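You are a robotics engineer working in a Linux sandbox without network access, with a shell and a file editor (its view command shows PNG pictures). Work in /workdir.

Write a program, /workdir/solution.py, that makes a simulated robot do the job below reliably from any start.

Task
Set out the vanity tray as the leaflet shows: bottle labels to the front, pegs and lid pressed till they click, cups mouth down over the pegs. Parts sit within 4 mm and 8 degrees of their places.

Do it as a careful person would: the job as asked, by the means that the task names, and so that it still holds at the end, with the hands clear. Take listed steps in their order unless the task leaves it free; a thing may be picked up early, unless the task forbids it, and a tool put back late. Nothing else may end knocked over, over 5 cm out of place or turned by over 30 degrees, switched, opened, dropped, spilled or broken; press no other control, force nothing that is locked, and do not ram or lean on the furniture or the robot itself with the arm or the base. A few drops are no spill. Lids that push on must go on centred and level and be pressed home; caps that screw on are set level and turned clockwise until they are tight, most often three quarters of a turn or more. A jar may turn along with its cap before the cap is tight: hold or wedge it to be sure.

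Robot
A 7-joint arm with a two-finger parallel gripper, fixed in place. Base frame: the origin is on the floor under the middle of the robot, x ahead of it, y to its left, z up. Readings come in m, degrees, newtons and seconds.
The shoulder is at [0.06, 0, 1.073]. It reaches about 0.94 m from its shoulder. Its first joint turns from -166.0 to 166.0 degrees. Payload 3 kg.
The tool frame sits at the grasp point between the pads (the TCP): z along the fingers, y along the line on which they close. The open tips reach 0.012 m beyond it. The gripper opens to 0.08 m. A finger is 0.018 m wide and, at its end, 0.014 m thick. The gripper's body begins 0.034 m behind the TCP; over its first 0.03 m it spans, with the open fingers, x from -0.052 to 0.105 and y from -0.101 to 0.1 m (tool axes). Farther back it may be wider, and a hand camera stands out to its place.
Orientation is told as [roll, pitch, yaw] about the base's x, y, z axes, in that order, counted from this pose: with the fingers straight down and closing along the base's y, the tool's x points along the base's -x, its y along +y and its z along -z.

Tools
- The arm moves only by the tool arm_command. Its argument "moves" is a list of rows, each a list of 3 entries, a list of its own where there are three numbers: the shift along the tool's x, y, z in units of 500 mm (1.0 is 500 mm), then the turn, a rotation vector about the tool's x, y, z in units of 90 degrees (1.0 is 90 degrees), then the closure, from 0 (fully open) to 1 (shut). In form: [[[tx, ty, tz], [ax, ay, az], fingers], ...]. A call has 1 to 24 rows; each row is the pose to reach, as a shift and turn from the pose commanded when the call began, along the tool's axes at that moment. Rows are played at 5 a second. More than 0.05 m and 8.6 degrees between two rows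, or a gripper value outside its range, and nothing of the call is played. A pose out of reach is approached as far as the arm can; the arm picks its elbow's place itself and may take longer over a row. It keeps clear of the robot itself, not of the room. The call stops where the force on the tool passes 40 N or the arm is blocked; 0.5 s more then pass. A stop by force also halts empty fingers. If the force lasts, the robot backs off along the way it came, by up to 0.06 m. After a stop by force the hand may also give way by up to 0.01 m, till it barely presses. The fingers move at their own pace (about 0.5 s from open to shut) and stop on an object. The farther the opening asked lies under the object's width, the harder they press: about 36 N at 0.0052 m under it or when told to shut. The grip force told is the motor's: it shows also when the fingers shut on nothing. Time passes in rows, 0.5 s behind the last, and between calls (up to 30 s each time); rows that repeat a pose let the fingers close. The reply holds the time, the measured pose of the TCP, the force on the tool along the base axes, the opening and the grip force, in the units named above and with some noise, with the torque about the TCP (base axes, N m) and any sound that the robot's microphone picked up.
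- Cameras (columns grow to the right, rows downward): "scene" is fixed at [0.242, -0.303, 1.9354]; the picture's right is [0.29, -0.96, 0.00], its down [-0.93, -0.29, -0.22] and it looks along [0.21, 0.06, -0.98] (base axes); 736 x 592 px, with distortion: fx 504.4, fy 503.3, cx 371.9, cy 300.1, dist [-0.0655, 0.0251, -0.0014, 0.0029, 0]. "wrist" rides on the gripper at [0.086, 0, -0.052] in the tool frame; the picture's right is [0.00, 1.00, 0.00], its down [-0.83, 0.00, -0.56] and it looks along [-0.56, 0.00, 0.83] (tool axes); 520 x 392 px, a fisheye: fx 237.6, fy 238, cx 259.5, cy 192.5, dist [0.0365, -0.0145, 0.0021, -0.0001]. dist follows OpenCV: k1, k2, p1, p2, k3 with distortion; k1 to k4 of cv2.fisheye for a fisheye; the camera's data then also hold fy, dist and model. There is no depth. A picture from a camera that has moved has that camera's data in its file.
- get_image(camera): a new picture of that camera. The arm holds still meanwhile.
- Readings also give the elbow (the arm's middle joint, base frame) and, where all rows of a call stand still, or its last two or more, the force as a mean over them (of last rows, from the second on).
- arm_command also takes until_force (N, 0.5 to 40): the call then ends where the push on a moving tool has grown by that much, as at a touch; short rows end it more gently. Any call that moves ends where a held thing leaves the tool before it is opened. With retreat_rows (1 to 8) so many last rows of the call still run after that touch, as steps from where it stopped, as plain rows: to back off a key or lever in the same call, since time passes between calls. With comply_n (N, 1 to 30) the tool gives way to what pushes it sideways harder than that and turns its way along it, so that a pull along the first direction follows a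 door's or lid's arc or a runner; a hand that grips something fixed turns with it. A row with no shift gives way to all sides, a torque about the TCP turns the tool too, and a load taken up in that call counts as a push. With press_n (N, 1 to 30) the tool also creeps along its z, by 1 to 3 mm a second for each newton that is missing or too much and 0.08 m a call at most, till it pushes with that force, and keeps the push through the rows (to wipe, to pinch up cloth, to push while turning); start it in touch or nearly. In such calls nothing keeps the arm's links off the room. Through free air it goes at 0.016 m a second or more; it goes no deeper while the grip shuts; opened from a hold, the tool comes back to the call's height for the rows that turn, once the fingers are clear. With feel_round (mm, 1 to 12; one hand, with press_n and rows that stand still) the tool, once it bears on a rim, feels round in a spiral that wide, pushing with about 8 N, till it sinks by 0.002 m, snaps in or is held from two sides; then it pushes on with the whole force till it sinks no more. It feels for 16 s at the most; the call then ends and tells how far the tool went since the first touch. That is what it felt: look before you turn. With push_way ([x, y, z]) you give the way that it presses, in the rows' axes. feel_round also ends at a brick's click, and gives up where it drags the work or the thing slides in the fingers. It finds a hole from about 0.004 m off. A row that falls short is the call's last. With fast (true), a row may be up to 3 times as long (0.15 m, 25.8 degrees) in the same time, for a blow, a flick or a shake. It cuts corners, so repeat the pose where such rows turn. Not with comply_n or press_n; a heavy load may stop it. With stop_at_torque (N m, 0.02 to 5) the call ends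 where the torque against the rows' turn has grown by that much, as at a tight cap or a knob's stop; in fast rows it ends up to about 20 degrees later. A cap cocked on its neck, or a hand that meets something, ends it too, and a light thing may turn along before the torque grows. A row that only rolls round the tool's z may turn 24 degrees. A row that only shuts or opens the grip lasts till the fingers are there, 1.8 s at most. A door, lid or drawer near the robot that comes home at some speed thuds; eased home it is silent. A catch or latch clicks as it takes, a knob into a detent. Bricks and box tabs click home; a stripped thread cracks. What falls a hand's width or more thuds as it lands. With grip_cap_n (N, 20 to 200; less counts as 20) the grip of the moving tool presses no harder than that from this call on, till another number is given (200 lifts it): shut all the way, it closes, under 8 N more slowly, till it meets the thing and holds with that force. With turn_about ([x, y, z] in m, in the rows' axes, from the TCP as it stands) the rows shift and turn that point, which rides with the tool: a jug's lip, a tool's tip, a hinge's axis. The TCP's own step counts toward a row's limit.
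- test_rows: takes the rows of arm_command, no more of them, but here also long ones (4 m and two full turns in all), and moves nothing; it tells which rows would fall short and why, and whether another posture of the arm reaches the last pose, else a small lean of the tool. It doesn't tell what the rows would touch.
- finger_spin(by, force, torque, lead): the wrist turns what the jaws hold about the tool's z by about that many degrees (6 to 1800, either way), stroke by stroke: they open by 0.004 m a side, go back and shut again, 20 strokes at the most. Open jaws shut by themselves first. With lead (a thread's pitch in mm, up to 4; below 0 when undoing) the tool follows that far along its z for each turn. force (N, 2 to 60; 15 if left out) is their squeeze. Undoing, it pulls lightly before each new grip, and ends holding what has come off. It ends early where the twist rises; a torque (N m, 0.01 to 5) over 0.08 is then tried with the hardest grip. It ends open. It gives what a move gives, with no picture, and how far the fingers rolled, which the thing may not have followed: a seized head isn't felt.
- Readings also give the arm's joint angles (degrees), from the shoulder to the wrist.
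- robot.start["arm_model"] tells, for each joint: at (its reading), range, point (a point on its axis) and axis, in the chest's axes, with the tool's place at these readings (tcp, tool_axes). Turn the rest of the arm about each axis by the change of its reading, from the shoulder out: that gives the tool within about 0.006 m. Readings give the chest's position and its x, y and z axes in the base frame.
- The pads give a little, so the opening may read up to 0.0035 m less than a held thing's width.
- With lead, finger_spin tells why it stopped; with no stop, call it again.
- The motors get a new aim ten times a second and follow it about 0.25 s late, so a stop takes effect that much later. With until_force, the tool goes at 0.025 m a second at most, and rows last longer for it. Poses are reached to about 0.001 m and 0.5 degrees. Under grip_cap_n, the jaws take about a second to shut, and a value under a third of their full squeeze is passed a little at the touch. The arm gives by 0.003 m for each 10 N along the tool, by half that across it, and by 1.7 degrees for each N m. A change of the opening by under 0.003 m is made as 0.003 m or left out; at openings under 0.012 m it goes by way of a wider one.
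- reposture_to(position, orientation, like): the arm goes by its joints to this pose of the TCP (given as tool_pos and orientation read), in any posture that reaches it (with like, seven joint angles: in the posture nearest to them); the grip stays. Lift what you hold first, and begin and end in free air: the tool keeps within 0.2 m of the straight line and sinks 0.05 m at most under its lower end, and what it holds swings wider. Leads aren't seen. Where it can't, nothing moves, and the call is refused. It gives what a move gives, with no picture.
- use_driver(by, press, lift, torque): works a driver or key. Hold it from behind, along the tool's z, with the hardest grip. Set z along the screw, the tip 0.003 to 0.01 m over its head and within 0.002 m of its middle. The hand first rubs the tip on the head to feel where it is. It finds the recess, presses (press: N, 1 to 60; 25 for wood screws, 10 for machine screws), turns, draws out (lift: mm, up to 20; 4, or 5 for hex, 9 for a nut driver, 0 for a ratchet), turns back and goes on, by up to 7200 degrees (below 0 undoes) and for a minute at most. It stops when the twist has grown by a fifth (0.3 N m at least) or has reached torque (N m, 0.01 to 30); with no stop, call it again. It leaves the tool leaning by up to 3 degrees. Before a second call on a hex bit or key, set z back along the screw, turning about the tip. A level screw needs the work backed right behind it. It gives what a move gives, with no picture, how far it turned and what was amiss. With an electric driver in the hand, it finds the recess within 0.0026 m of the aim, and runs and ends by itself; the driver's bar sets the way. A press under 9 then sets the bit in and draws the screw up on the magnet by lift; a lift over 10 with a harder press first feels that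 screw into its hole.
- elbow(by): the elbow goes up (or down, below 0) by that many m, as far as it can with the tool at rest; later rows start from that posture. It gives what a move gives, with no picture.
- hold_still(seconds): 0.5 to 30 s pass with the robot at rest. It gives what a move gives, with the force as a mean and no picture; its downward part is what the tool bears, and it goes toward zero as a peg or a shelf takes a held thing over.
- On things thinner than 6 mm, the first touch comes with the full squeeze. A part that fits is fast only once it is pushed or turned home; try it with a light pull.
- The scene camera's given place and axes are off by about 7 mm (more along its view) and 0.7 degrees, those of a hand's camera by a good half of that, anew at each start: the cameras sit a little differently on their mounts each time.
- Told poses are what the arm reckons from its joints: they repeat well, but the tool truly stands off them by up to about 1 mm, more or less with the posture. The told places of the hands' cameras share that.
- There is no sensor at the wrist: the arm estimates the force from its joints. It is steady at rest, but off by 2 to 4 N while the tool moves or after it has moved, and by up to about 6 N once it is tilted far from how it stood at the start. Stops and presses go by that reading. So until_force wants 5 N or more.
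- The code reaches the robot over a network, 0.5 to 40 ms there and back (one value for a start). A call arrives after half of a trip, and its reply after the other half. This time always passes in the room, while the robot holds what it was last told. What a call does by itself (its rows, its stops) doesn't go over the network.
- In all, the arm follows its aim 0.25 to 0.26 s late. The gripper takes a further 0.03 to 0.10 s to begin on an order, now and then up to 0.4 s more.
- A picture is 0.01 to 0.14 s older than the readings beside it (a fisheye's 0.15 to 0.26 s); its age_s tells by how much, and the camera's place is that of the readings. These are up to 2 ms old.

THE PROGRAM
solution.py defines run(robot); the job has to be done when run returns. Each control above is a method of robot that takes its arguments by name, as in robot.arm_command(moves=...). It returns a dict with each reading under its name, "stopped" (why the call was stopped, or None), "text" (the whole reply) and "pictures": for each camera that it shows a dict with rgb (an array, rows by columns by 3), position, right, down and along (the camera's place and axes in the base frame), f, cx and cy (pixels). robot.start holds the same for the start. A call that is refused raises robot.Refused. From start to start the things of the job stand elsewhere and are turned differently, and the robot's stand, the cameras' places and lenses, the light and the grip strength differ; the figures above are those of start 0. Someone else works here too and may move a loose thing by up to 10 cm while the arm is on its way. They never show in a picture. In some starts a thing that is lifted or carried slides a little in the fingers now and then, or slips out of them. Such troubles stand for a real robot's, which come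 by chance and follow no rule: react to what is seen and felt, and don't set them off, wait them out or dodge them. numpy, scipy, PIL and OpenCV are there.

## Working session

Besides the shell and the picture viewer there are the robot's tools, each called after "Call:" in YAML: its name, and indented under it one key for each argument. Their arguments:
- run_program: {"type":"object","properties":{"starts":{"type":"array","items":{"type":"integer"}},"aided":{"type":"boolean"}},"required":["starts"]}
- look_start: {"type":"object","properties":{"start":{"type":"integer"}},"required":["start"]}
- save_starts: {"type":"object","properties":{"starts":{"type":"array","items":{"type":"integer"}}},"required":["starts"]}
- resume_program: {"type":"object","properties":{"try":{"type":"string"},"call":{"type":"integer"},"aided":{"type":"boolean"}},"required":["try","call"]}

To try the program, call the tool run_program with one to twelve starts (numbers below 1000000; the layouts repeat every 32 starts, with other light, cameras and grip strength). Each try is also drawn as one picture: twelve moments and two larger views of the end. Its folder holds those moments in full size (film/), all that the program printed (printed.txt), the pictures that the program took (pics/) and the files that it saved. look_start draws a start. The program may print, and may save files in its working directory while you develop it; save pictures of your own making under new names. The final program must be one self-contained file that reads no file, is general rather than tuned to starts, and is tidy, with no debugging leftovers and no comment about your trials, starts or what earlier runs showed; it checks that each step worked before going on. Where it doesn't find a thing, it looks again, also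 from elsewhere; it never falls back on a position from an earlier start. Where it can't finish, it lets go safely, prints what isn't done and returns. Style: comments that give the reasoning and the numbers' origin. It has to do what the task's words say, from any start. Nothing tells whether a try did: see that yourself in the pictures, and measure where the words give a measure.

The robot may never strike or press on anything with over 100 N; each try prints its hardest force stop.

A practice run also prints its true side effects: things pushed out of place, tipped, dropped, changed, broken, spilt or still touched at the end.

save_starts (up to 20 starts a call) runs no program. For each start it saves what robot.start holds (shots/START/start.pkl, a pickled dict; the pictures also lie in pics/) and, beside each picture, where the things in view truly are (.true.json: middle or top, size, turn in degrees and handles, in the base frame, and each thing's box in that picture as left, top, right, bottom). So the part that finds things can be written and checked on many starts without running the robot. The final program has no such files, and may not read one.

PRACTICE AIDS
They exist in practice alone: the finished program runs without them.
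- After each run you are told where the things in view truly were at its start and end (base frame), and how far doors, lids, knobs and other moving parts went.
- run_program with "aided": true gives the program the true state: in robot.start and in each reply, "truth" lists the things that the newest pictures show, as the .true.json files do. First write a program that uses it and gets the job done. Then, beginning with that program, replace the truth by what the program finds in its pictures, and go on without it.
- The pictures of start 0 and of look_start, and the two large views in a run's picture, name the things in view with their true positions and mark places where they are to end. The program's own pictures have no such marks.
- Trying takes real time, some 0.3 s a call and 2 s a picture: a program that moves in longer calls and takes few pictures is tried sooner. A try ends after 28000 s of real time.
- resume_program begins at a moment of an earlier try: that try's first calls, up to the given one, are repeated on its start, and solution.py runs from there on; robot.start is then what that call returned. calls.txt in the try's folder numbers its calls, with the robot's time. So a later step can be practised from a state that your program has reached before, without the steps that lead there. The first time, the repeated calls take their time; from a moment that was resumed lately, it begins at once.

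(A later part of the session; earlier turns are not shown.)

```bash
cd /workdir && cat src/f_plan.py
```

```text
# ----------------------------------------------------------------------------------------------
# Keeping clear of things
# ----------------------------------------------------------------------------------------------

HAND_SKIN = hand_shape(spare=3).skin(9 * MM)
FINGER_SKIN = finger_shape(2 * MM).skin(4 * MM)


def gripper_skin(opening):
    spread = np.sign(FINGER_SKIN) * [0, opening / 2 - MM, 0]
    return np.vstack([HAND_SKIN, FINGER_SKIN + spread])


class Terrain:
    """The height of whatever stands on the counter. The hand only ever goes up and down between
    things, so a pose is free, with the whole way down to it, if the hand stays over this surface."""

    CELL = 2 * MM
    ORIGIN = np.array([-0.4, -1.2])
    MARGINS = (2, 4, 8, 14, 24)     # mm to the side

    def __init__(self, things, floor):
        self.height = np.full((900, 1200), floor, np.float32)
        for shape, T in things:
            corners = transform(T, shape.corners())
            (i0, j0), (i1, j1) = self.cells(corners.min(0) - 2 * MM), self.cells(corners.max(0) + 4 * MM)
            i, j = np.mgrid[i0:i1, j0:j1]
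            top = corners[:, 2].max() + 0.01
            sky = np.stack([i * self.CELL + self.ORIGIN[0], j * self.CELL + self.ORIGIN[1],
                            np.full(i.shape, top)], -1).reshape(-1, 3)
            drop = shape.entry(transform(inverse(T), sky), transform(inverse(T), sky - UP), 0.5 * MM)
            self.height[i0:i1, j0:j1] = np.maximum(self.height[i0:i1, j0:j1], top - drop.reshape(i.shape))
        self.widened = {}

    def cells(self, points):
        index = np.rint((points[..., :2] - self.ORIGIN) / self.CELL).astype(int)
        return index[..., 0].clip(0, 899), index[..., 1].clip(0, 1199)

    def surface(self, margin):
        """The heights, with everything wider by margin (mm) on all sides."""
        if margin not in self.widened:
            disc = cv2.getStructuringElement(cv2.MORPH_ELLIPSE, (abs(margin) + 1,) * 2)
            self.widened[margin] = (cv2.dilate if margin > 0 else cv2.erode)(self.height, disc)
        return self.widened[margin]

    def headroom(self, points, margin):
        """For each set of points: how far it is above everything within margin (mm) of it."""
        return (points[..., 2] - self.surface(margin)[self.cells(points)]).min(-1)

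    def bears(self, kind, T):
        """Whether a thing can rest at T: it sinks into nothing, and is propped on all sides of its middle."""
        skin = transform(T, kind.shape.skin(7 * MM))
        feet = skin[self.headroom(skin[:, None], 6) < 6 * MM] - kind.middle(T)
        return self.headroom(skin, -6) > -3 * MM and (feet @ circle(1, 0, sides=8).T > -4 * MM).any(0).all()

    def margin(self, points):
        """For each set of points: the widest of the margins (mm) that it keeps, or 0."""
        kept, free = np.zeros(len(points)), np.arange(len(points))
        for margin in self.MARGINS:
            free = free[self.headroom(points[free], margin) > 0.5 * MM]
            kept[free] = margin
        return kept


def carried(tools, points):
    """Points of the tool frame, for each of many tool poses."""
    return points @ tools[:, :3, :3].transpose(0, 2, 1) + tools[:, None, :3, 3]


def drawn_back(tool):
    """Where the hand goes as it lets go. If it lies nearly level, it can't rise before it has backed off."""
    return tool @ pose(-0.025 * UP) if tool[2, 2] > -np.cos(58 * DEG) else tool


def over(thing, tool, opening):
    """The tool raised till all of the hand is well over the thing's top."""
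    top = transform(thing.pose, thing.kind.shape.corners())[:, 2].max()
    lowest = transform(tool, gripper_skin(opening))[:, 2].min()
    return shifted(tool, max(top + 0.018 - lowest, 0.02) * UP)


def plan_route(chain, terrain, start, joints, goal, skin, lowest=0.0):
    """Tool poses from start to goal that keep the skin points over everything, or None.

    The tool swings round the shoulder, so that the first joint does most of the work. Where that
    is out of reach, it is first drawn in to where the arm is most nimble, and turned there. Where it
    can't rise over its neighbours at either end, it slips out between them."""
    end_joints, reached = chain.solve(goal[None])
    if not reached[0]:
        return None
    a, b = (np.array([*chain.polar(T[:3, 3]), T[2, 3], *tool_angles(T)]) for T in (start, goal))
    # Of the two ways round, take the one that the last joint's range allows.
    turn = (b[0] - a[0]) - (end_joints[0, 6] - joints[6])
    b[3] = a[3] + turn + wrap(b[3] - a[3] - turn)
    radii = sorted((0.62, 0.5, 0.7), key=lambda radius: abs(radius - a[1]) + abs(radius - b[1]))
    for slip, radius in product((False, True), [None] + radii):
        stations = [a, b]
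        if radius:
            stations[1:1] = [np.array([s[0], radius, *s[2:]]) for s in (a, b)]
        course = [a]
        for p, q in zip(stations, stations[1:]):
            length = np.hypot((q[0] - p[0]) * max(p[1], q[1]), q[1] - p[1])
            rows = int(max(length / 0.043, np.linalg.norm(q[3:] - p[3:]) / (7.8 * DEG))) + 1
            course += list(np.linspace(p, q, 3 * rows + 1)[1:])     # three checks to a row
        tools = np.array([pose([chain.shoulder[0] + r * np.cos(bearing),
                                chain.shoulder[1] + r * np.sin(bearing), z], tool_axes(*angles))
                          for bearing, r, z, *angles in course])
        points = carried(tools, skin)
        short = 0.025 - terrain.headroom(points, 24)
        if slip:
            away = np.minimum(*(np.linalg.norm((points - end)[..., :2], axis=2).max(1) for end in points[[0, -1]]))
            for margin in (14, 8, 4, 2):
                short[away < 6 * margin * MM] = 0.018 - terrain.headroom(points[away < 6 * margin * MM], margin)
        for _ in range(3):
            need = np.maximum(tools[:, 2, 3] + short, max(min(a[2], b[2]), lowest))
            need[[0, -1]] = np.maximum(need[[0, -1]], [a[2], b[2]])
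            need = cv2.dilate(need[None], np.ones((1, 7)))[0]
            # Up once and down once, and no higher than it takes.
            tools[:, 2, 3] = np.minimum(np.maximum.accumulate(need),
                                        np.maximum.accumulate(need[::-1])[::-1])
            way, reached = chain.solve(tools, spare=np.arange(len(tools)) > 2)
            room, margin = (0.01, 14) if slip else (0.025, 24)
            short = np.maximum(room - terrain.headroom(chain.wrist_points(way), margin), 0)
            if short.max() < MM:
                break
        reached[:3] |= tools[0, 2, 3] < a[2] + 5 * MM       # where it is, it can be
        if reached.all() and short.max() < MM and np.abs(np.diff(way[3:, 6])).max(initial=0) < 1:
            # The arm lags behind its rows; it waits a row at either corner, so as not to cut it.
            return [tools[0], *tools[::3], tools[-1], goal]
    return None


# ----------------------------------------------------------------------------------------------
# Choosing grips
# ----------------------------------------------------------------------------------------------

@dataclass(eq=False)
class Grip:
    tool: np.ndarray    # in the part's frame
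    hold: Hold
    cost: float

    @property
    def opening(self):
        return (self.hold.width + 2 * self.hold.spare) * MM


@cache
def grips_of(kind, wider=0):
    grips = []
    for hold in kind.holds:
        hold = replace(hold, spare=min(hold.spare + wider, (FULL_OPENING / MM - hold.width) / 2))
        for tilt in np.radians(hold.tilts):
            # The tips end 12 mm beyond the TCP and are 18 mm wide.
            z = hold.tips + 12 * np.cos(tilt) + 9 * abs(np.sin(tilt))
            for off in {0, -hold.slack, hold.slack}:
                grips += [Grip(upright(hold.x * MM, 0, z * MM, yaw * DEG) @ pose((off * MM, 0, 0), tool_axes(0, tilt)),
                               hold, hold.cost + abs(tilt / (18 * DEG)) ** 1.5 + 2 * bool(off))
                          for yaw in hold.yaws]
    return grips


def pinches_lying(kind, T):
    """Where a part that lies at T can be pinched: the way that the fingers close, the point between
    them, and its width (mm) there."""
    if kind is CADDY:   # so bulky that only its corners fit in the hand
        half = np.ptp(kind.shape.corners(), axis=0) / 2
        return [(T[:3, axis], kind.middle(T) + T[:3, :3] @ (np.insert(corner, axis, 0) * (half - 18 * MM)),
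                 2 * half[axis] / MM)
                for axis in (1, 2) if abs(T[2, axis]) < 0.7 for corner in product((-1, 1), repeat=2)]
    across = unit(np.cross(UP, T[:3, 2])) if kind.shape.cones else min(T[:3, :2].T, key=lambda axis: abs(axis[2]))
    pinches = []
    for waist in np.outer(kind.waists, UP) * MM:
        outside = waist + 0.1 * across @ T[:3, :3]
        pinches.append((across, transform(T, waist), 200 * (1 - kind.shape.entry(outside, waist[None], 0)[0])))
    if kind is PEG:     # short enough to be taken by its ends, as it must be if it has rolled against a wall
        pinches += [(T[:3, 2], kind.middle(T) + off * MM * across, kind.length / MM) for off in (-6, 0, 6)]
    return pinches


def grips_lying(kind, T, terrain, pinches=None, skew=0.0):
    """Grips for a part that lies at T. One across it, with the hand tilted far towards its top, can
    stand it up, which tilts the hand as far the other way. One that is skew to it turns it as it closes."""
    itself, grips = Terrain([(kind.shape, T)], 0), []
    for closing, middle, width in pinches or pinches_lying(kind, T):
        closing = rotation(skew * UP) @ closing
        up = unit(UP - closing[2] * closing)
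        axes = np.stack([np.cross(closing, up), closing, up], 1)
        span = (width + 18 * abs(np.sin(skew))) / np.cos(skew)      # between the pads' corners
        spare = min((span - width) / 2 + np.clip(width / 4, 4.5, 7), (FULL_OPENING / MM - width) / 2)
        # What stands well is first stood on the counter, and then seated with a proper grip.
        hold = Hold(width, 0, spare=spare, final=kind.wobble > 0)
        for yaw, tilt in product((0, np.pi), np.radians(range(-64, 65, 16 if skew else 4))):
            grip = Grip(pose(middle, axes @ tool_axes(yaw, tilt)), hold, 0)
            # The hand stays off everything, but the tips' lowest corner must get under the part's middle.
            skin = transform(grip.tool, gripper_skin(grip.opening))
            rise = max(1.2 * MM - min(terrain.headroom(skin, 2), itself.headroom(skin, 2)), 0)
            bite = (12 * np.cos(tilt) + 9 * abs(np.sin(tilt))) * MM - rise
            if bite > (-2.5 if kind is SIGN else 3) * MM:
                grips.append(Grip(inverse(T) @ shifted(grip.tool, rise * UP), hold, (rise / (6 * MM)) ** 2 + abs(tilt)))
    return grips


RUN_UP = 4 * MM     # between the fingers and a part that they are about to push


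def pushes(kind, T, goal, terrain):
    """Poses of the shut fingers, as grips, from which they can push a part that lies at T to the goal."""
    start, end = kind.middle(T), kind.middle(goal)
    body, way, grips = transform(T, kind.shape.skin(7 * MM)), unit(end - start), []
    body = body[np.abs((body - start) @ np.cross(UP, way)) < 0.02]      # what of it is before the fingers
    track, itself = np.linspace(0, end - start, 12)[:, None], Terrain([(kind.shape, T)], 0)
    for yaw, tilt in product(np.arctan2(way[1], way[0]) + np.arange(8) * 45 * DEG, np.radians(range(-48, 49, 16))):
        tool = pose(start, tool_axes(yaw, tilt))
        skin = transform(tool, gripper_skin(0))
        tips = skin[skin[:, 2] < skin[:, 2].min() + 0.012]
        back = ((body @ way).min() - (tips @ way).max() - RUN_UP) * way
        rise = max(1.2 * MM - min(*terrain.headroom(skin + back + track, 4), itself.headroom(skin + back, 2)), 0)
        overlap = body[:, 2].max() - (tips[:, 2].min() + rise)
        if overlap > 3.5 * MM:
            grips.append(Grip(inverse(T) @ shifted(tool, back + rise * UP), Hold(0, 0, spare=0), 8 * MM / overlap))
    return grips


def grips_at(kind, T, terrain):
    # The hand comes straight down, so to get its tips 2 cm down a part that leans, it opens wider.
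    return grips_lying(kind, T, terrain) if lying(T) else grips_of(kind, int(20 * np.tan(lean_of(T))))


@dataclass
class Move:
    """One carry, into the part's seat or else aside; or a shove, which does not lift the part."""
    cost: float
    thing: Thing = None
    grip: Grip = None
    place: Place = None
    shove: bool = False


NO_MOVE = Move(np.inf)


class Planner:
    """Weighs the ways in which one part can be taken and set down. A cost of 1 is about as bad as
    a hand tilted by 18 degrees or passing within 8 mm of something."""

    CROWDING = {24: 0, 14: 0.3, 8: 1, 4: 2.5, 2: 6, 0: np.inf}  # the cost of each margin (mm)

    def __init__(self, arm, world, thing, ignore=()):
        self.arm, self.chain, self.world, self.thing = arm, arm.chain, world, thing
        self.terrain = world.terrain(thing, *ignore)
        self.grips = self.untried(grips_at(thing.kind, thing.pose, self.terrain))
        self.seats = [seat.pose for seat in world.seats(thing)]

    def untried(self, grips):
        return [grip for grip in grips
                if not any(np.allclose(grip.tool, failed.tool, atol=2 * MM) for failed in self.thing.failed)]

    def costs(self, grips, poses):
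        """How awkward each grip is with the part at each pose; inf where it can't be done."""
        costs = np.full((len(grips), len(poses)), np.inf)
        tools = (np.array(poses) @ np.reshape([grip.tool for grip in grips], (-1, 1, 4, 4))).reshape(-1, 4, 4)
        openings = np.repeat([grip.opening for grip in grips], len(poses))
        for opening in set(openings):
            # Round parts bring the hand to the same pose in many ways.
            index = np.flatnonzero(openings == opening)
            _, first, same = np.unique(tools[index].round(4) + 0.0, axis=0,
                                       return_index=True, return_inverse=True)
            batches = np.array_split(tools[index[first]], len(first) // 200 + 1)
            costs.flat[index] = np.concatenate([self.tool_costs(b, opening) for b in batches])[same.ravel()]
        return costs

    def tool_costs(self, tools, opening):
        margins = self.terrain.margin(carried(tools, gripper_skin(opening)))
        tilts = np.degrees(np.arccos(-tools[:, 2, 2].clip(-1, 1)))      # of the hand as it is, lying parts too
        costs = np.where(tilts < 76, (tilts / 55) ** 6, np.inf) + [self.CROWDING[margin] for margin in margins]
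        free = np.flatnonzero(np.isfinite(costs))
        if len(free):
            joints, reached = self.chain.solve(tools[free])
            reached &= self.chain.solve(pose(0.05 * UP) @ tools[free])[1]       # to lift it
            wrist = self.chain.wrist_points(joints)
            costs[free[~reached | (self.terrain.headroom(wrist, 8) < 4 * MM)]] = np.inf
            # Corrections need room in the joints: mind a nearly stretched or tightly folded elbow.
            elbow = joints[:, 3] / DEG
            costs[free] += (np.maximum(0, 52 - elbow) / 9) ** 2 + np.maximum(0, elbow - 150) / 4
        return costs

    def snags(self, grips, T, leaving=False):
        """For each grip: inf if with the part at T the hand would meet the part itself, or else 0."""
        itself = Terrain([(self.thing.kind.shape, T)], 0)
        tools = [drawn_back(T @ grip.tool) if leaving else T @ grip.tool for grip in grips]
        margin = 0 if lying(T) else 2       # grips for a lying part are made with a margin already
        return np.array([0 if itself.headroom(transform(tool, gripper_skin(grip.opening)), margin) > 0 else np.inf
                         for tool, grip in zip(tools, grips)])

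    def own_costs(self, grips, T):
        return self.snags(grips, T) + [grip.cost for grip in grips]

    def leaving(self, grips, goals):
        """How awkward each grip is with the part at each of these goals, which differ only in place and turn."""
        return self.costs(grips, goals) + self.snags(grips, goals[0], leaving=True)[:, None]

    def seating_with(self, grips):
        costs = np.full((len(grips), len(self.seats)), np.inf)
        final = np.flatnonzero([grip.hold.final for grip in grips])
        costs[final] = self.leaving([grips[i] for i in final], self.seats)
        return costs

    @cached_property
    def taking(self):
        return self.costs(self.grips, [self.thing.pose])[:, 0] + self.own_costs(self.grips, self.thing.pose)

    @cached_property
    def seating(self):
        return self.seating_with(self.grips)

    def load(self, grip):
        """The skin of the hand with the part in it."""
        part = transform(inverse(grip.tool), self.thing.kind.shape.skin(7 * MM))
        return np.vstack([gripper_skin(grip.opening), part])

    def cheapest(self, costs, grips, goals):
        """Of a table of costs by grip and goal, the least one for which there are ways, too."""
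        arm, chain, costs, terrain = self.arm, self.chain, costs.copy(), self.world.terrain()
        for _ in range(20):
            if not np.isfinite(costs).any():
                break
            i, j = np.unravel_index(costs.argmin(), costs.shape)
            grip = grips[i]
            start, goal = self.thing.pose @ grip.tool, goals[j] @ grip.tool
            if not plan_route(chain, terrain, arm.tool, arm.joints, over(self.thing, start, grip.opening),
                              gripper_skin(grip.opening)):
                costs[i] = np.inf
            elif not plan_route(chain, self.terrain, start, chain.solve(start[None])[0][0], goal, self.load(grip)):
                costs[i, j] = np.inf
            else:
                return costs[i, j], grip, j
        return np.inf, None, 0

    def direct(self):
        cost, grip, j = self.cheapest(self.taking[:, None] + self.seating, self.grips, self.seats)
        return Move(cost, self.thing, grip, self.world.seats(self.thing)[j])

    def spots(self, places, rest):
        return [upright(*place, self.world.counter, yaw) @ rest for place in places for yaw in np.arange(12) * 30 * DEG]

    def aside(self, places, rest=np.eye(4)):
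        """To one of these places, resting so, and turned so that the next carry is easy."""
        kind = self.thing.kind
        if not len(places):
            return NO_MOVE
        spots = self.spots(places, rest)
        again = grips_at(kind, spots[0], Terrain([], self.world.counter))
        onward = self.seating_with(again).min(1)
        if lying(rest):
            stood = self.leaving(again, self.spots(places, np.eye(4))).min(1)
            onward = np.minimum(onward, stood + kind.wobble + 4)
        own = self.own_costs(again, spots[0])
        onward += own
        second = onward.argsort()[:16]
        # If no turn makes the next carry easy, any will do for a part that is to stand, or is hard to get at now.
        gains = not lying(rest) or self.taking.min(initial=np.inf) > own.min() + 4
        later = (self.costs([again[i] for i in second], spots) + onward[second, None]).min(
            0, initial=20 if gains else np.inf)
        best = later.argsort()[:48]
        spots, later = [spots[j] for j in best], later[best]
        # Standing a part up leaves so few of the grips that all must be tried.
        first = np.flatnonzero(np.isfinite(self.taking)) if lying(self.thing.pose) else self.taking.argsort()[:8]
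        grips = [self.grips[i] for i in first]
        cost, grip, j = self.cheapest(self.taking[first, None] + self.leaving(grips, spots) + later, grips, spots)
        return Move(cost + (0 if lying(rest) else kind.wobble), self.thing, grip, Place(spots[j]))

    def free_places(self, shun=(), rest=np.eye(4)):
        """Roomy places within easy reach, where the counter is sure to be: amid the things as found."""
        size = np.linalg.norm(transform(rest, self.thing.kind.shape.corners())[:, :2], axis=1).max()
        places = np.mgrid[-0.2:1:0.015, -1:1:0.015].reshape(2, -1).T
        places = places[self.world.extent.find_simplex(places) >= 0]
        low, tall = (cv2.distanceTransform((self.terrain.height < self.world.counter + height).astype(np.uint8),
                                           cv2.DIST_L2, 3)[self.terrain.cells(places)] * Terrain.CELL
                     for height in (2 * MM, 40 * MM))
        merit = np.minimum(tall, 0.12) - 0.5 * np.maximum(np.abs(self.chain.polar(places)[1] - 0.57) - 0.1, 0)
        for point in shun:
            merit -= np.maximum(0.22 - np.linalg.norm(places - point[:2], axis=1), 0)
        merit[low < size + 12 * MM] = -np.inf
        chosen = []
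        while len(chosen) < (12 if lying(rest) else 4) and np.isfinite(merit.max()):
            chosen.append(places[merit.argmax()])
            merit[np.linalg.norm(places - chosen[-1], axis=1) < 0.09] = -np.inf
        return chosen

    def rescue(self):
        """For a part that has fallen over: straight to its seat, or stood up, or else laid where there is room."""
        kind, T = self.thing.kind, self.thing.pose
        move = min(self.direct(), self.aside(self.free_places()), key=lambda move: move.cost)
        # The caddy gets from its side to its foot by way of its end. The lid lies farther over than
        # the hand can turn, but it rights itself if it is let go at 64 degrees.
        for tip, spin in kind.lies + ((64, 0),) * (kind is LID):
            rests = [kind.resting(tip, spin + turn) for turn in (range(0, 360, 2) if kind.shape.cones else (0, 180))]
            rests.sort(key=lambda rest: -rest[2, :3] @ T[2, :3])        # the side that is up stays up
            for rest in rests[:2 if kind is CADDY else 1]:
                if np.isinf(move.cost):
                    move = self.aside(self.free_places(rest=rest), rest)
        return move

    def shoves(self):
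        """The ways to push a fallen part, along it or across it, and to turn it between the fingers:
        (its new pose, grips, cost)."""
        kind, T, terrain = self.thing.kind, self.thing.pose, self.terrain
        ways = circle(1, 0, sides=4) @ rotation(np.arctan2(T[1, 2], T[0, 2]) * UP).T
        for way, distance in product(ways, np.array([7, 13, 19, 26, 50, 75, 100, 130, 160]) * MM):
            goal = shifted(T, distance * way)
            if distance < 0.03 or self.world.extent.find_simplex(kind.middle(goal)[:2]) >= 0:
                yield goal, pushes(kind, T, goal, terrain), distance / 0.02
        for pinch, skew in product(pinches_lying(kind, T), np.radians([20, -20, 35, -35, 50, -50])):
            if abs(transform(inverse(T), pinch[1])[2] / kind.length - 0.5) < 0.3:   # an end would slip away
                yield swung(T, pinch[1], skew), grips_lying(kind, T, terrain, [pinch], skew), 3 * abs(skew)

    def shove(self):
        """For a fallen part that no grip gets at: a shove to where one does."""
        kind, T, terrain, moves = self.thing.kind, self.thing.pose, self.terrain, [NO_MOVE]
        for goal, grips, effort in self.shoves():
            way = np.array([between(T, goal, share) for share in np.linspace(0, 1, 12)])
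            swept = carried(way, kind.shape.skin(7 * MM))
            grips = self.untried(grips)
            if grips and terrain.headroom(swept, -6).min() > -3 * MM and terrain.bears(kind, goal):
                later = self.costs(grips_lying(kind, goal, terrain), [goal]).min(initial=np.inf)
                end = T if grips[0].opening else goal       # the hand stays put while it turns the part
                costs = self.costs(grips, [T, end]).sum(1) + self.own_costs(grips, T) + later + effort
                cost, grip, _ = self.cheapest(costs[:, None], grips, [end])
                moves.append(Move(cost, self.thing, grip, Place(goal), shove=True))
        return min(moves, key=lambda move: move.cost)

    def ease(self):
        return self.taking.min(initial=np.inf) + (0 if lying(self.thing.pose) else self.seating.min())


def clearing(planner, movable):
    """A carry that gets one of these parts out of the way, if that helps."""
    arm, world, thing = planner.arm, planner.world, planner.thing
    ends = [thing.pose[:3, 3], planner.seats[0][:3, 3]]
    limit = Planner(arm, world, thing, movable).ease() + 3
    if planner.ease() <= limit:
        return NO_MOVE
    # Imagine them all gone, then put back those that do no harm, the farthest first.
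    movable = sorted(movable, key=lambda other: -np.linalg.norm(other.pose[:3, 3] - ends, axis=1).min())
    for other in movable:
        rest = [each for each in movable if each is not other]
        if Planner(arm, world, thing, rest).ease() <= limit:
            movable = rest
    for other in reversed(movable):
        mover = Planner(arm, world, other)
        move = mover.aside(mover.free_places(shun=ends))
        if np.isfinite(move.cost):
            return move
    return NO_MOVE


def next_move(arm, world, thing):
    """The next carry on the way to having this part seated: straight there if that is easy enough,
    else to a place where it can be taken anew, or else of another part that is in the way."""
    planner = Planner(arm, world, thing)
    move = planner.rescue() if lying(thing.pose) else planner.direct()
    if move.cost < (np.inf if lying(thing.pose) else 8):
        return move
    if np.isfinite(planner.ease()) and not lying(thing.pose):
        aside = planner.aside(planner.free_places())
        move = aside if aside.cost + 4 < move.cost else move
    if move.cost < 14:
        return move
    parts = [other for other in world.standing(thing) if other.seat and np.isfinite(other.kind.wobble)]
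    cleared = clearing(planner, [other for other in parts if not other.seated])
    if cleared.grip or move.grip:
        return cleared if cleared.grip else move
    if lying(thing.pose) and np.isinf(planner.ease()):
        move = planner.shove()
    # As the last resort, a part that is set in already comes out again for a while.
    return move if move.grip else clearing(planner, [other for other in parts
                                                     if not other.clicked and not world.contents(other)])
```

```bash
cd /workdir && sed -n 1,330p src/g_job.py
```

```text
# ----------------------------------------------------------------------------------------------
# The job
# ----------------------------------------------------------------------------------------------

@dataclass
class Load:
    """The part in the fingers."""
    thing: Thing
    grip: Grip
    pose: np.ndarray    # in the tool frame
    width: float        # the opening that was read once it was gripped
    origin: Place
    taken_at: np.ndarray

    @property
    def edge_on(self):
        """Whether the camera sees no more of it than a thin edge."""
        return self.grip.hold.width < 5

    def skin(self):
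        return transform(self.pose, self.thing.kind.shape.skin(7 * MM))

    def as_seen(self, step):
        """Its pose in the tool frame after a shift and a turn, and wider between the pads by a share."""
        squash = (self.width / MM + 1) / self.grip.hold.width if self.thing.kind.dent else 1
        return stepped(step) @ np.diag([1, squash + step[6], 1, 1]) @ self.pose

    def fit(self, views, others, reaches, start=(0, 0, 0), slack=1.0):
        """Fits it to pictures: (support, pose). It starts so far (mm) along the pads and down
        between them, and turned by so many degrees."""
        kind = self.thing.kind
        along, sink, turn = start
        slack = max(slack, 3 * lying(self.origin.pose))     # the tips' mere corners hold it less firmly
        start = np.array([*(along * MM * np.eye(3)[0] - sink * MM * views[0].tool[2, :3]), 0, turn * DEG, 0, 0])
        # The pads give a little. What is held by one end droops, and what came out of a holder may
        # have leant in it. Rounded edges make it look narrower, which must not pass for distance.
        sigma = [0.8 * MM * slack, 0.4 * MM, 0.6 * MM * slack, (1 if self.grip.hold.x else 0.3) * DEG,
                 (0.8 if self.thing.home else 0.4) * DEG * slack, 0.3 * DEG,
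                 (2 if kind.dent else 0.5) * MM / np.ptp(transform(self.pose, kind.shape.corners())[:, 1])]
        fit = fit_edges(kind.shape, lambda step: [(view, view.camera, view.tool @ self.as_seen(start + step))
                                                  for view in views], sigma, reaches, others)
        return fit.support, stepped(start + fit.step) @ self.pose

    def fit_slid(self, views, others, alongs=(0,), sinks=(0,), turns=(0,), slack=3):
        """The best fit among these ways in which it can have slid between the pads."""
        return max((self.fit(views, others, (4, 3, 2, 2), start, slack) for start in product(alongs, sinks, turns)),
                   key=lambda fit: fit[0])


SINKS = range(0, 24, 4)     # mm; a part that has slid farther is no longer between the pads
# The pockets leave about 1 mm of play. A part that lands on the rim twice is tried off by so many
# millimetres along the pads, where the pictures tell least, and across them.
TRIES = [(0, 0), (0, 0), (-1.4, 0), (1.4, 0), (0, -1.4), (0, 1.4), (-2.7, 0), (2.7, 0),
         (-1, -1), (1, 1), (1, -1), (-1, 1), (0, -2.7), (0, 2.7), (-4, 0), (4, 0)]


class Job:
    def __init__(self, robot):
        self.arm = Arm(robot)
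        self.world = World()
        self.load = None
        self.astray = []        # things that are not where they were thought to be
        self.cleared = []       # things that only seemed so, for the way the hand looked at them

    # Getting about ---------------------------------------------------------------------------

    def check_load(self, look=False):
        """Raises trouble if the fingers have lost their load."""
        arm, load = self.arm, self.load
        if load is None:
            return
        if load.thing.kind.dent:    # so light a grip hardly shows in the readings
            there = (not (look or arm.alarmed)
                     or load.fit_slid([arm.look()], self.world.obstacles(), sinks=SINKS)[0] > 0.35)
        else:
            there = arm.width > 0.6 * load.width and arm.state["gripper_force"] > 5
        if not there:
            # It has fallen to the counter, or on to what stands there, somewhere under the hand.
            T = arm.tool @ load.pose
            self.world.put(load.thing, upright(*T[:2, 3], self.world.counter, yaw_of(T)))
            self.load = self.world.carried = None
            load.thing.label = 0
            self.astray.append(load.thing)
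            raise Trouble(f"the {load.thing.name} slipped out of the fingers")

    def move(self, poses, **options):
        arm = self.arm
        for _ in range(3):
            arrived = arm.follow(poses, **options)
            self.check_load()
            if arrived:
                return
            if arm.state["stopped"] and not arm.alarmed:
                break
            poses = poses[np.argmin([gap(arm.tool, T)[0] for T in poses]):]
        else:
            self.untwist()
        raise Trouble(f"the arm did not get there ({arm.state['stopped'] or 'out of reach'})")

    def untwist(self):
        """A wrist that has passed through straight can end up turned over, and stuck at the end of
        its range. It takes a wide swing of the hand to right it, so that is done high over everything."""
        arm = self.arm
        arm.follow([arm.raised(max(self.world.counter + 0.3 - arm.tool[2, 3], 0))], stride=0.02)
        bearing = arm.chain.polar(arm.tool[:3, 3])[0]
        high = pose(arm.chain.shoulder + [0.5 * np.cos(bearing), 0.5 * np.sin(bearing), 0.1], tool_axes(bearing))
        arm.reposture(high, arm.chain.solve(high[None])[0][0])
        note("   untwisted", arm.state["joint angles"])
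        self.check_load()

    def route(self, goal):
        """A way to the goal. A load is carried low, so as not to fall far. The empty hand goes high
        if it can, over things that someone may have moved meanwhile."""
        arm, terrain = self.arm, self.world.terrain()
        skin = gripper_skin(max(arm.width, arm.opening))
        if self.load:
            return plan_route(arm.chain, terrain, arm.tool, arm.joints, goal, np.vstack([skin, self.load.skin()]))
        return (plan_route(arm.chain, terrain, arm.tool, arm.joints, goal, skin, goal[2, 3])
                or plan_route(arm.chain, terrain, arm.tool, arm.joints, goal, skin))

    def travel(self, goal):
        route = self.route(goal)
        if route is None:
            raise Trouble("there is no way to get there")
        self.move(route[:-1])
        self.arm.tidy_posture()     # here it still has room all round
        self.check_load()
        if gap(self.arm.aimed, goal)[0] > 3 * MM:
            self.move([goal])

    def fly(self, position, yaw, tilt):
        """Takes a picture from high over everything; yaw counts from the bearing."""
        arm = self.arm
        bearing, radius = arm.chain.polar(np.array(position))
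        for radius in np.clip(radius, 0.40, 0.74) + np.array([0, -0.05, 0.05, -0.1, 0.1, -0.16]):
            place = arm.chain.shoulder[:2] + radius * np.array([np.cos(bearing), np.sin(bearing)])
            route = self.route(pose([*place, position[2]], tool_axes(bearing + yaw * DEG, tilt * DEG)))
            if route:
                arm.follow(route)
                arm.tidy_posture()
                break
        return arm.look()

    def lower(self, goal, marks=(), force=6):
        """Goes straight down to the goal till it touches; tells how far it stopped short.

        A stop takes effect a quarter of a second late, so it crawls near the marks: the heights
        over the goal at which a touch is to be expected."""
        arm, marks = self.arm, list(marks)
        for _ in range(5):
            before, heights = arm.tool, [max(arm.aimed[2, 3] - goal[2, 3], MM)]
            while heights[-1] > 0:
                near = any(-3 * MM < heights[-1] - mark < 6 * MM for mark in marks)
                heights.append(max(heights[-1] - (1.2 if near else 4) * MM, 0))
            arrived = arm.follow([shifted(goal, height * UP) for height in heights[1:]], until_force=force)
            self.check_load()
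            # The force reading jumps by some newtons as the arm sets off, so a stop is a touch
            # only if a second try gets no farther.
            if arrived or before[2, 3] - arm.tool[2, 3] < 0.8 * MM:
                break
            marks.append(arm.tool[2, 3] - goal[2, 3])
        return arm.tool[2, 3] - goal[2, 3]

    # Surveying -------------------------------------------------------------------------------

    def find_tray(self):
        self.arm.follow([self.arm.raised(1.12 - self.arm.tool[2, 3])])
        tray = self.world.tray
        for bearing in np.radians([20, -20, 55, -55, 0]):
            out = np.array([np.cos(bearing), np.sin(bearing)])
            view = self.fly((*(self.arm.chain.shoulder[:2] + 0.52 * out), 1.14), 0, -10)
            search = Search([view], upright(*0.5 * out, COUNTER, bearing), (1.0, 1.2), 5 * MM)
            for T in search.candidates(tray, 3):
                T, fit = fit_pose(TRAY.shape, T, [view], [0.01, 0.01, 0.01, 0.01, 0.01, 0.05], (5, 3, 2))
                if fit.support > 0.6 and fit.count > 250:
                    tray.pose = upright(*T[:2, 3], COUNTER, yaw_of(T))
                    return view
        raise Trouble("the tray is nowhere to be seen")

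    def calibrate(self, views, doubt):
        """Finds how the hand camera really sits, and the tray, from pictures taken all round it.
        The camera is turned about the pads, and shifted by about doubt at most."""
        def placing(step):
            mount = pose(PAD_TIPS) @ stepped(step) @ pose(-PAD_TIPS) @ self.arm.mount
            return [(view, view.tool @ mount, nudged(start, step[6:])) for view in views]

        start = self.world.tray.pose
        sigma = [doubt] * 3 + [0.5 * DEG] * 3 + [0.01, 0.01, 2 * MM, 0, 0, 2 * DEG]     # the tray lies flat
        fit = fit_edges(TRAY.shape, placing, sigma, (12, 9, 6, 4, 3, 2, 2))
        for view, camera, tray in placing(fit.step):
            view.camera = camera
        self.arm.mount = inverse(view.tool) @ camera
        self.world.tray.pose, self.world.counter = tray, tray[2, 3]
        note("calibrated", round(fit.support, 3), 1000 * (place_by_pads(views) - self.arm.mount[:3, 3]))

    def sweep(self, turn=0, height=0.34):
        """Pictures of the counter all round the tray."""
        stations = [(0.44, 0, 175, -22), (0.22, 0.02, 175, -22), (-0.2, 0.1, 175, -22), (-0.42, 0.08, 175, -22),
                    (-0.44, -0.12, 0, -15), (-0.22, -0.16, 0, -15), (0.2, -0.16, 0, -15), (0.44, -0.14, 0, -15)]
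        return [self.fly(transform(self.world.tray.pose, (x, y, height)), yaw + turn, tilt)
                for x, y, yaw, tilt in stations]

    def survey(self):
        world = self.world
        views = [self.find_tray()]
        over = transform(world.tray.pose, (0, -0.04, 0.29))
        views += [self.fly(over, yaw, tilt) for yaw, tilt in ((-85, 0), (0, 18), (0, -25), (90, 0), (175, 0))]
        self.calibrate(views, 5 * MM)
        # From afar a shift of the camera looks much like a turn; the pads, close by, tell them apart.
        self.arm.mount[:3, 3] = place_by_pads(views)
        self.calibrate(views, 0)
        views += self.sweep()
        world.take_stock(views)
        if len(world.standing()) < len(world.things):
            world.take_stock(views + self.sweep(turn=-80, height=0.31))
        corners = np.vstack([transform(T, shape.corners()) for shape, T in world.obstacles()])
        world.extent = Delaunay(corners[corners[:, 2] < world.counter + 5 * MM, :2])

    def look_round(self, thing, near):
        """Seeks a thing about this pose, from two sides or four: (sighting, pictures)."""
        views = []
        for yaws in ((0, 180), (90, -90)):
            views += [self.fly((*thing.kind.middle(near)[:2], self.world.counter + 0.29), yaw, -22) for yaw in yaws]
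            sighting = self.world.search_round(thing, near, views)
            note(f"   relocate {thing.name} {sighting.rating:.2f}", sighting.pose is not None and (sighting.pose[:3, 3] - near[:3, 3]) * 1000, 0 if sighting.pose is None else round(lean_of(sighting.pose) / DEG))
            # What lies may be propped on something, which takes pictures from all sides to tell.
            if sighting.rating > (SURE if sighting.host else PLAIN) and lean_of(sighting.pose) < 5 * DEG:
                break
        return sighting, views

    def seek(self, thing):
        """Looks for a thing that is not where it was: near there, and unless it is plain to see
        there, all over the counter. If it is nowhere, it is left without a pose."""
        world, near, best, views = self.world, thing.pose, Sighting(), []
        if near is None and thing.home and world.home(thing).host.pose is not None:
            near = world.home(thing).pose
        if near is not None:
            best, views = self.look_round(thing, near)
        if best.rating < (SURE if best.host else PLAIN):
            search = world.whole_counter(views + self.sweep(-40, 0.31), thing, *world.contents(thing))
            afar = world.search_for(thing, search, groups=3)
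            note(f"   afar {afar.rating:.2f}")
            promising = afar.rating > max(best.rating - 0.1, GONE)
            if promising and (best.rating < SURE or gap(afar.pose, best.pose)[0] > 0.1):
                best, views = max((best, views), self.look_round(thing, afar.pose), key=lambda pair: pair[0].rating)
        if best.rating > SURE:
            world.accept(thing, best, views)
        else:
            world.forget(thing)

    # Taking ----------------------------------------------------------------------------------

    def approach(self, move):
        """Comes down over the part; tells whether all is still as the move was planned for."""
        thing, world, arm, planned = move.thing, self.world, self.arm, move.thing.pose
        arm.opening = move.grip.opening
        hover = over(thing, planned @ move.grip.tool, arm.opening)
        high = shifted(hover, max(world.counter + 0.24 - hover[2, 3], 0.03) * UP)
        views = []
        if self.route(high):
            self.travel(high)
            views.append(arm.look())
            loose = [other for other in world.standing(*self.cleared) if not other.host]
            self.astray += world.missing(loose, views[0])
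            if self.astray:
                return False
            if len(world.standing()) < len(world.things):   # what has not been found may be in the way
                self.descend(hover)
            else:
                self.move([hover], stride=0.02)
        else:
            self.travel(hover)
        views.append(arm.look())
        # It may have been moved since the first picture.
        latest = world.refine(thing, thing.pose, views[-1:])[1]
        note(f"  latest {latest:.2f}")
        if latest < FOUND and not thing.host and thing not in self.cleared:
            self.astray.append(thing)
            return False
        if thing.kind is SIGN and thing.host:   # edge on it shows little; its slot tells more
            T, rating = world.refine(thing.host, thing.host.pose, views)
            note(f"  holder {rating:.2f}", 1000 * (T[:3, 3] - thing.host.pose[:3, 3]))
            if rating > FOUND:
                world.put(thing.host, T)
        T, rating = world.remeasure(thing, views)
        note(f"  hover {rating:.2f}", 1000 * (T[:3, 3] - planned[:3, 3]), round(wrap(yaw_of(T) - yaw_of(planned)) / DEG, 1))
        doubles, others = thing.kind.doubles(T), world.obstacles(thing)
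        counts = [sum(view.confirms(thing.kind.shape, each, others) for view in views) for each in doubles]
        if len(doubles) > 1: note(f"  alike {counts[0]:.0f} {max(counts):.0f} {np.median(counts):.0f}", np.argmax(counts))
        if max(counts) > counts[0] + 8:
            T, rating = world.refine(thing, doubles[np.argmax(counts)], views)
        if rating >= FOUND:
            world.put(thing, T)
        elif thing not in self.cleared or rating < GONE:
            self.astray.append(thing)
            return False
        world.read_label(thing, views)
        distance, angle = gap(planned, thing.pose)
        return distance < 4 * MM and angle < 9 * DEG

    def descend(self, tool, feel=0.0):
        """Brings the empty hand straight down to this pose, or by up to feel farther, till it touches."""
        self.move([shifted(tool, (self.arm.tool[2, 3] - tool[2, 3]) * UP)])
        if self.lower(shifted(tool, -feel * UP), marks=[feel] * bool(feel), force=8) > 3 * MM + feel:
            raise Trouble("the hand met something on its way down")

    def take(self, move):
        thing, arm, grip, kind = move.thing, self.arm, move.grip, move.thing.kind
        tool = thing.pose @ grip.tool
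        self.astray.append(thing)   # until it is in the fingers
        # For the edges of the thin sign, the tips must be right down on what it lies on.
        self.descend(tool, feel=3 * MM * (kind is SIGN and lying(thing.pose)))
        if kind.dent:
            # The fingers overshoot on a soft wall and come back; the wall takes a second to follow.
            for _ in range(2):
                arm.set_opening((grip.hold.width - kind.dent) * MM)
                arm.rest(1)
        else:
            arm.set_opening(0, grip_cap_n=kind.squeeze)
            # The pads give, and so the opening reads up to 3.5 mm under the width.
            if not max(grip.hold.width - 5, 1) < arm.width / MM < grip.hold.width + 3:
                raise Trouble(f"the fingers did not close on the {thing.name}")
        self.astray.remove(thing)
        origin = Place(inverse(thing.host.pose) @ thing.pose, thing.host, 0.03) if thing.host else Place(thing.pose)
        # The pads have centred and squared it. Along them it is off by what the hand was off.
        miss = inverse(arm.tool) @ tool
        held = stepped([miss[0, 3], 0, miss[2, 3], 0, miss[0, 2], 0]) @ inverse(grip.tool)
        self.load = load = Load(thing, grip, held, arm.width, origin, arm.tool)
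```

```bash
cd /workdir && sed -n 330,640p src/g_job.py; cat src/z_run.py
```

```text
        self.load = load = Load(thing, grip, held, arm.width, origin, arm.tool)
        self.world.carried = thing
        thing.host, thing.seated, thing.clicked = None, False, False
        before = load.pose  # dev
        views, others = [arm.look()], self.world.obstacles()
        # A wide search would take one face of the thin sign for the other.
        support, held = load.fit(views, others, (2, 2, 2) if load.edge_on else (4, 3, 2, 2))
        rival, other = load.fit_slid(views, others, alongs=(-2.5, 2.5), slack=1)
        load.pose = other if rival > support + 0.15 and not load.edge_on else held
        note(f"  closed w{arm.width * 1000:.1f} f{arm.state['gripper_force']} s{support:.2f} r{rival:.2f}", 1000 * (load.pose - before)[:3, 3])

    def shove(self, move):
        """Pushes or turns a fallen part out of a tight corner, slowly, so that it does not roll on."""
        thing, arm, grip = move.thing, self.arm, move.grip
        start = thing.pose @ grip.tool
        shift = (move.place.pose @ grip.tool - start)[:3, 3]
        thing.failed += (grip,)     # it is not shoved the same way twice
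        self.astray.append(thing)
        self.descend(start)
        self.world.put(thing, move.place.pose)
        if grip.opening:
            for opening in [*np.linspace(grip.opening, (grip.hold.width + 2) * MM, 5)[1:], grip.opening]:
                arm.set_opening(opening, grip_cap_n=20)
                note("  turned", arm.width)
        else:
            arm.follow([shifted(start, shift + RUN_UP * unit(shift))], stride=4 * MM, until_force=10)
            note("  shoved", arm.state["stopped"], 1000 * (arm.tool - move.place.pose @ move.grip.tool)[:3, 3])
        self.move([over(thing, arm.aimed, grip.opening)], stride=0.012)

    # Setting down ----------------------------------------------------------------------------

    def aim(self, place):
        """The tool's pose that has the part at the place."""
        return place.pose @ inverse(self.load.pose)

    def clear_of(self, tool, room):
        """The tool raised till the part that it holds is so far over all that is under it."""
        headroom = self.world.terrain().headroom(transform(tool, self.load.skin()), 2)
        return shifted(tool, (room - headroom) * UP)

    def feel_foot(self, place):
        """Finds by touch how far the part has slid, by setting it on the rim beside its place."""
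        arm, load = self.arm, self.load
        on_rim = shifted(self.aim(place), place.depth * UP)
        # Off to the side of a pad, the push can't turn it between the pads.
        sides = np.sign([-load.pose[1, 3]]) if load.grip.hold.x else (1, -1)
        tools = np.array([shifted(on_rim, side * off * MM * unit(on_rim[:3, 1] * [1, 1, 0]))
                          for off in (7, 4) for side in sides])
        margins = self.world.terrain().margin(carried(tools, gripper_skin(arm.width)))
        beside = tools[np.minimum(margins, 4).argmax()]
        self.move([shifted(beside, (arm.tool[2, 3] - beside[2, 3]) * UP)])
        sunk = self.lower(shifted(beside, -0.012 * UP), marks=np.arange(0, 0.04, 0.006)) - 0.012
        note("  felt", round(1000 * sunk, 1), _n())
        self.move([arm.raised(0.008)])
        if abs(sunk) > 2.5 * MM:
            load.pose = inverse(arm.tool) @ shifted(arm.tool @ load.pose, -sunk * UP)

    def gauge(self, place, views, landed, feel):
        """Finds how the part sits in the fingers now, and how a bottle's label faces in them."""
        load, others = self.load, self.world.obstacles()
        kind = load.thing.kind
        before = load.pose  # dev
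        support, held = load.fit(views, others, (3, 2, 2))
        rival, slid = load.fit_slid(views, others, sinks=SINKS)
        note(f"  gauge {support:.2f}", 1000 * (held - before)[:3, 3], f"slid {rival:.2f}", 1000 * (slid - before)[:3, 3], _n())
        if rival < 0.35:
            self.check_load(look=True)
        # Rims behind the part can pass for its own edges, so it takes a touch to prove a slide.
        sinks = np.linalg.norm(slid[:3, 3] - held[:3, 3]) > 3 * MM and rival > support + 0.15
        if place.snug(kind) and (feel or sinks):
            self.feel_foot(place)
            support, held = load.fit(views, others, (3, 2, 2))
        # A landing on a rim pushes one side of its foot up, which can turn it between the pads.
        if landed or support < 0.45:
            rival, turned = load.fit_slid(views, others, sinks=(0,) if support > 0.45 else SINKS,
                                          turns=(0, -3, 3, -7, 7, -12, 12), slack=2)
            note(f"  refit {support:.2f} turned {rival:.2f}", 1000 * (turned - load.pose)[:3, 3], round(gap(turned, load.pose)[1] / DEG))
            held = turned if rival > support + (0.1 if landed else 0.25) else held
        load.pose = held
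        if kind is BOTTLE and not lying(load.origin.pose):
            turn = label_turn(load.thing, [(view, view.tool @ held) for view in views], others)
            note("  label", turn and round(turn / DEG))
            if turn is not None:
                load.pose, load.thing.label = held @ upright(0, 0, 0, turn), 1e3 * np.abs(wrap(ROUND_ABOUT))
            elif place.host:
                load.thing.label = 0
                raise Trouble("its label is not where it seemed to be")

    def line_up(self, place, landed, feel):
        """Looks at the part and its place from two heights over it, and corrects for both."""
        arm, world, load, views = self.arm, self.world, self.load, []
        for room in (0.04, 0.02):
            self.move([self.clear_of(self.aim(place), room)], stride=0.02)
            views.append(arm.look())
        if not load.edge_on:
            self.gauge(place, views, landed, feel)
        elif place.host:    # it hardly shows against the tray
            self.feel_foot(place)
        if place.host:
            for view in views:
                view.own.append((load.thing.kind.shape, view.tool @ load.pose))
            world.realign(place.host, views)
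        if world.terrain().headroom(transform(self.aim(place), gripper_skin(load.grip.opening)), 0) < -2 * MM:
            raise Trouble("held as it is now, it leaves the hand no room")

    def insert(self, place, offset):
        """Lowers the part at its place, off by so much; tells how high it stuck, or 0 if it is in."""
        arm, load = self.arm, self.load
        home = shifted(self.aim(place), offset)
        start = shifted(home, (place.depth + 6 * MM) * UP)
        self.move([shifted(start, max(arm.tool[2, 3] - start[2, 3], 0) * UP)], stride=0.012)
        arm.clicked = False
        height = self.lower(shifted(home, -3 * MM * UP), marks=(place.depth + 3 * MM, 3 * MM)) - 3 * MM
        # If the floor does not come, the part has been pushed up in the fingers. But a cup is held
        # too lightly for the floor to be felt.
        if height < -2.4 * MM and not load.thing.kind.dent:
            height = self.lower(shifted(home, -0.013 * UP), marks=(0.004, 0.01)) - 0.013
        note("  lowered", 1000 * offset[:2], 1000 * (arm.tool - home)[:3, 3], "of", place.depth * 1000, arm.state["ft_force"], _n())
        if not (load.thing.clicks and place.host and place.host.name == load.thing.seat[0]):
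            return height if height > (3 * MM if place.snug(load.thing.kind) else 0.022) else 0
        if not arm.clicked:
            # The arm gives by some millimetres for each 10 N, so it is sent well past the seat.
            arm.follow([arm.raised(-0.022)], stride=1.1 * MM, until_force=22)
            note("  pushed", arm.clicked, 1000 * (arm.tool - home)[:3, 3], arm.state["ft_force"])
        if not arm.clicked:
            arm.feel_round(force=25, spiral=5)
            note("  pressed", arm.clicked, 1000 * (arm.tool - home)[:3, 3], arm.state["ft_force"], arm.state["stopped"])
        return 0 if arm.clicked else max(height, place.depth)

    def prop(self):
        """Leans the sign on the back wall of its slot; tells its pose there.

        Upright on its thin foot it tips at the least jolt, by the 10 degrees that the slot allows."""
        arm, load = self.arm, self.load
        rim = pose((0, 0, load.thing.depth * MM))
        leaning = arm.tool @ load.pose @ rim @ stepped([0, 1.8 * MM, 0, -2 * DEG, 0, 0]) @ inverse(rim)
        tool = leaning @ inverse(load.pose)
        self.move([arm.raised(2 * MM), shifted(tool, 2 * MM * UP)], stride=2 * MM)
        self.lower(shifted(tool, -2 * MM * UP), marks=(2 * MM,))
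        return leaning

    def release(self, T):
        """Lets go of the part, which is now at T, and lifts the hand off it."""
        load, arm = self.load, self.arm
        self.world.put(load.thing, T)
        self.load = self.world.carried = None
        arm.set_opening(load.grip.opening)
        back = drawn_back(arm.aimed)
        self.move([back] * (back is not arm.aimed) + [over(load.thing, back, arm.opening)], stride=0.012)

    def set_down(self, place):
        thing, arm = self.load.thing, self.arm
        if not place.host:      # it sits a little off in the fingers, which may take another turn of the hand
            options = (Place(swung(place.pose, thing.kind.middle(place.pose), turn * DEG)) for turn in (0, 10, -10, 20, -20))
            place = next((each for each in options if self.route(self.clear_of(self.aim(each), 0.04))), place)
        self.travel(self.clear_of(self.aim(place), 0.04))
        offsets = np.pad(TRIES, ((0, 0), (0, 1))) @ rotation(tool_angles(arm.tool)[0] * UP).T * MM
        height = 0
        for count, offset in enumerate(offsets if place.snug(thing.kind) else offsets[:1]):
            # If it was not the rim that stopped it, it has slid in the fingers.
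            slid = count > 0 and abs(height - place.depth) > 3 * MM
            if slid or count in (0, 1, 4, 10):
                self.line_up(place, landed=count > 0 or lying(self.load.origin.pose), feel=slid)
            height = self.insert(place, offset)
            if not height:
                break
            over_rim = self.aim(place)[2, 3] + place.depth + 6 * MM
            self.move([arm.raised(max(over_rim - arm.tool[2, 3], 6 * MM))], stride=0.012)
        else:
            raise Trouble(f"the {thing.name} does not go in")
        thing.host, thing.clicked = place.host, arm.clicked
        self.release(self.prop() if thing.kind is SIGN and place.host else place.pose)
        self.confirm(thing, place)

    def confirm(self, thing, place):
        """Looks whether the part has stayed as it was set; if it seems not, from other sides too."""
        world, views = self.world, [self.arm.look()]
        for yaw in (90, -90, None):
            T, rating = world.remeasure(thing, views, 1.5 * MM)
            askew, rival = world.best(thing, caught(thing.kind, place), views, 1.5 * MM)
            note(f"  after {rating:.2f} rival {rival:.2f}", 1000 * (T[:3, 3] - place.pose[:3, 3]), round(gap(T, place.pose)[1] / DEG, 1))
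            if rating > max(rival + 0.06, FOUND) and gap(T, place.pose)[1] < 5 * DEG or yaw is None:
                break
            views.append(self.fly(place.pose[:3, 3] + 0.25 * UP, yaw, -22))
        if thing.kind is BOTTLE and place.host:
            turn = label_turn(thing, [(views[0], T)], world.obstacles(thing))
            note("  label after", turn and round(turn / DEG))
            if turn and abs(turn) > 9 * DEG:    # from up here it is read to within 6 degrees
                T = T @ upright(0, 0, 0, turn)
        world.put(thing, askew if rival > rating + 0.1 else T)
        if max(rating, rival) > GONE:
            world.check_seat(thing)
        else:
            self.astray.append(thing)

    def recover(self):
        """After trouble: puts back what is still in the fingers, and lifts the hand clear."""
        if self.load:
            load = self.load
            # Back where it was; on the counter, so turned that the hand is as it was when it took it.
            back = load.taken_at @ load.pose
            back = back if lying(back) else upright(*load.origin.pose[:3, 3], yaw_of(back))
            try:
                self.set_down(load.origin if load.origin.host else Place(back))
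            except Trouble as trouble:
                print(f"While putting the {load.thing.name} back: {trouble}.")
        self.let_go()

    def let_go(self):
        """Lowers what is in the fingers on to whatever is under it, opens, and lifts the hand clear."""
        arm, world = self.arm, self.world
        if self.load:
            thing = self.load.thing
            try:
                self.lower(arm.raised(world.counter - transform(arm.tool, self.load.skin())[:, 2].min()))
                self.astray.append(thing)
                self.release(arm.tool @ self.load.pose)
            except Trouble as trouble:
                print(f"While letting go of the {thing.name}: {trouble}.")
        arm.set_opening(min(max(arm.opening, arm.width + 8 * MM), FULL_OPENING))
        arm.follow([arm.raised(max(world.counter + 0.22 - arm.tool[2, 3], 0))], stride=0.02)

    # The whole -------------------------------------------------------------------------------

    def round_up(self):
        """Finds the things that have gone astray, holders first, since their contents go with them."""
        astray, self.astray = self.astray, []
        astray += [thing.host for thing in astray if not thing.seated and thing.host is not self.world.tray]
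        for thing in self.world.things.values():
            if thing in astray:
                self.seek(thing)
                if thing.pose is not None:
                    self.cleared.append(thing)
                    self.world.check_seat(thing)

    def see_to(self, thing):
        """Gets one part into its seat."""
        troubles = 0
        for _ in range(16):
            move = NO_MOVE
            try:
                if thing.pose is None:
                    self.astray.append(thing)
                self.round_up()
                if thing.pose is None:
                    print(f"The {thing.name} is nowhere to be seen.")
                    note("TROUBLE lost", thing.name)
                    return
                if thing.seated or not self.world.ready_for(thing):
                    return
                move = next_move(self.arm, self.world, thing)
                if np.isinf(move.cost):
                    print(f"There is no way to take the {thing.name} and set it in.")
                    note("TROUBLE no way", thing.name)
                    return
                note(move.thing.name, "seat" if move.place.host else "SHOVE" if move.shove else "ASIDE", "cost %.1f" % move.cost, "w", move.grip.hold.width, (tool_angles(move.thing.pose @ move.grip.tool)[:2] / DEG).round(), "call", _n())
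                if not self.approach(move):
                    continue
                if move.shove:
                    self.shove(move)
                else:
                    self.take(move)
                    self.set_down(move.place)
            except Trouble as trouble:
                print(f"{thing.name}: {trouble}.")
                note("TROUBLE", trouble, _n())
                self.recover()
                if move.grip:
                    move.thing.failed += (move.grip,)
                troubles += 1
                if troubles == 5:
                    return

    def inspect(self):
        """Looks the tray over; what does not show in its seat any more is sought."""
        world = self.world
        for x in (-0.13, 0.13):
            view = self.fly(transform(world.tray.pose, (x, -0.03, 0.27)), 0, -5)
            self.astray += world.missing([thing for thing in world.standing() if thing.seated], view)
        self.round_up()

    def work(self):
        """Goes through the leaflet, and again for whatever is left."""
        self.survey()
        parts = [thing for thing in self.world.things.values() if thing.seat]
        for _ in range(3):
            for part in parts:
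                if not part.seated and self.world.ready_for(part):
                    part.failed = ()
                    self.see_to(part)
            self.inspect()
            if all(part.seated for part in parts):
                break


def run(robot):
    job = Job(robot)
    try:
        job.work()
    except Trouble as trouble:
        print(f"Giving up: {trouble}.")
        job.let_go()
    left = [thing.name for thing in job.world.things.values() if thing.seat and not thing.seated]
    print("Not done: " + ", ".join(left) + "." if left else "The tray is set out.")
```

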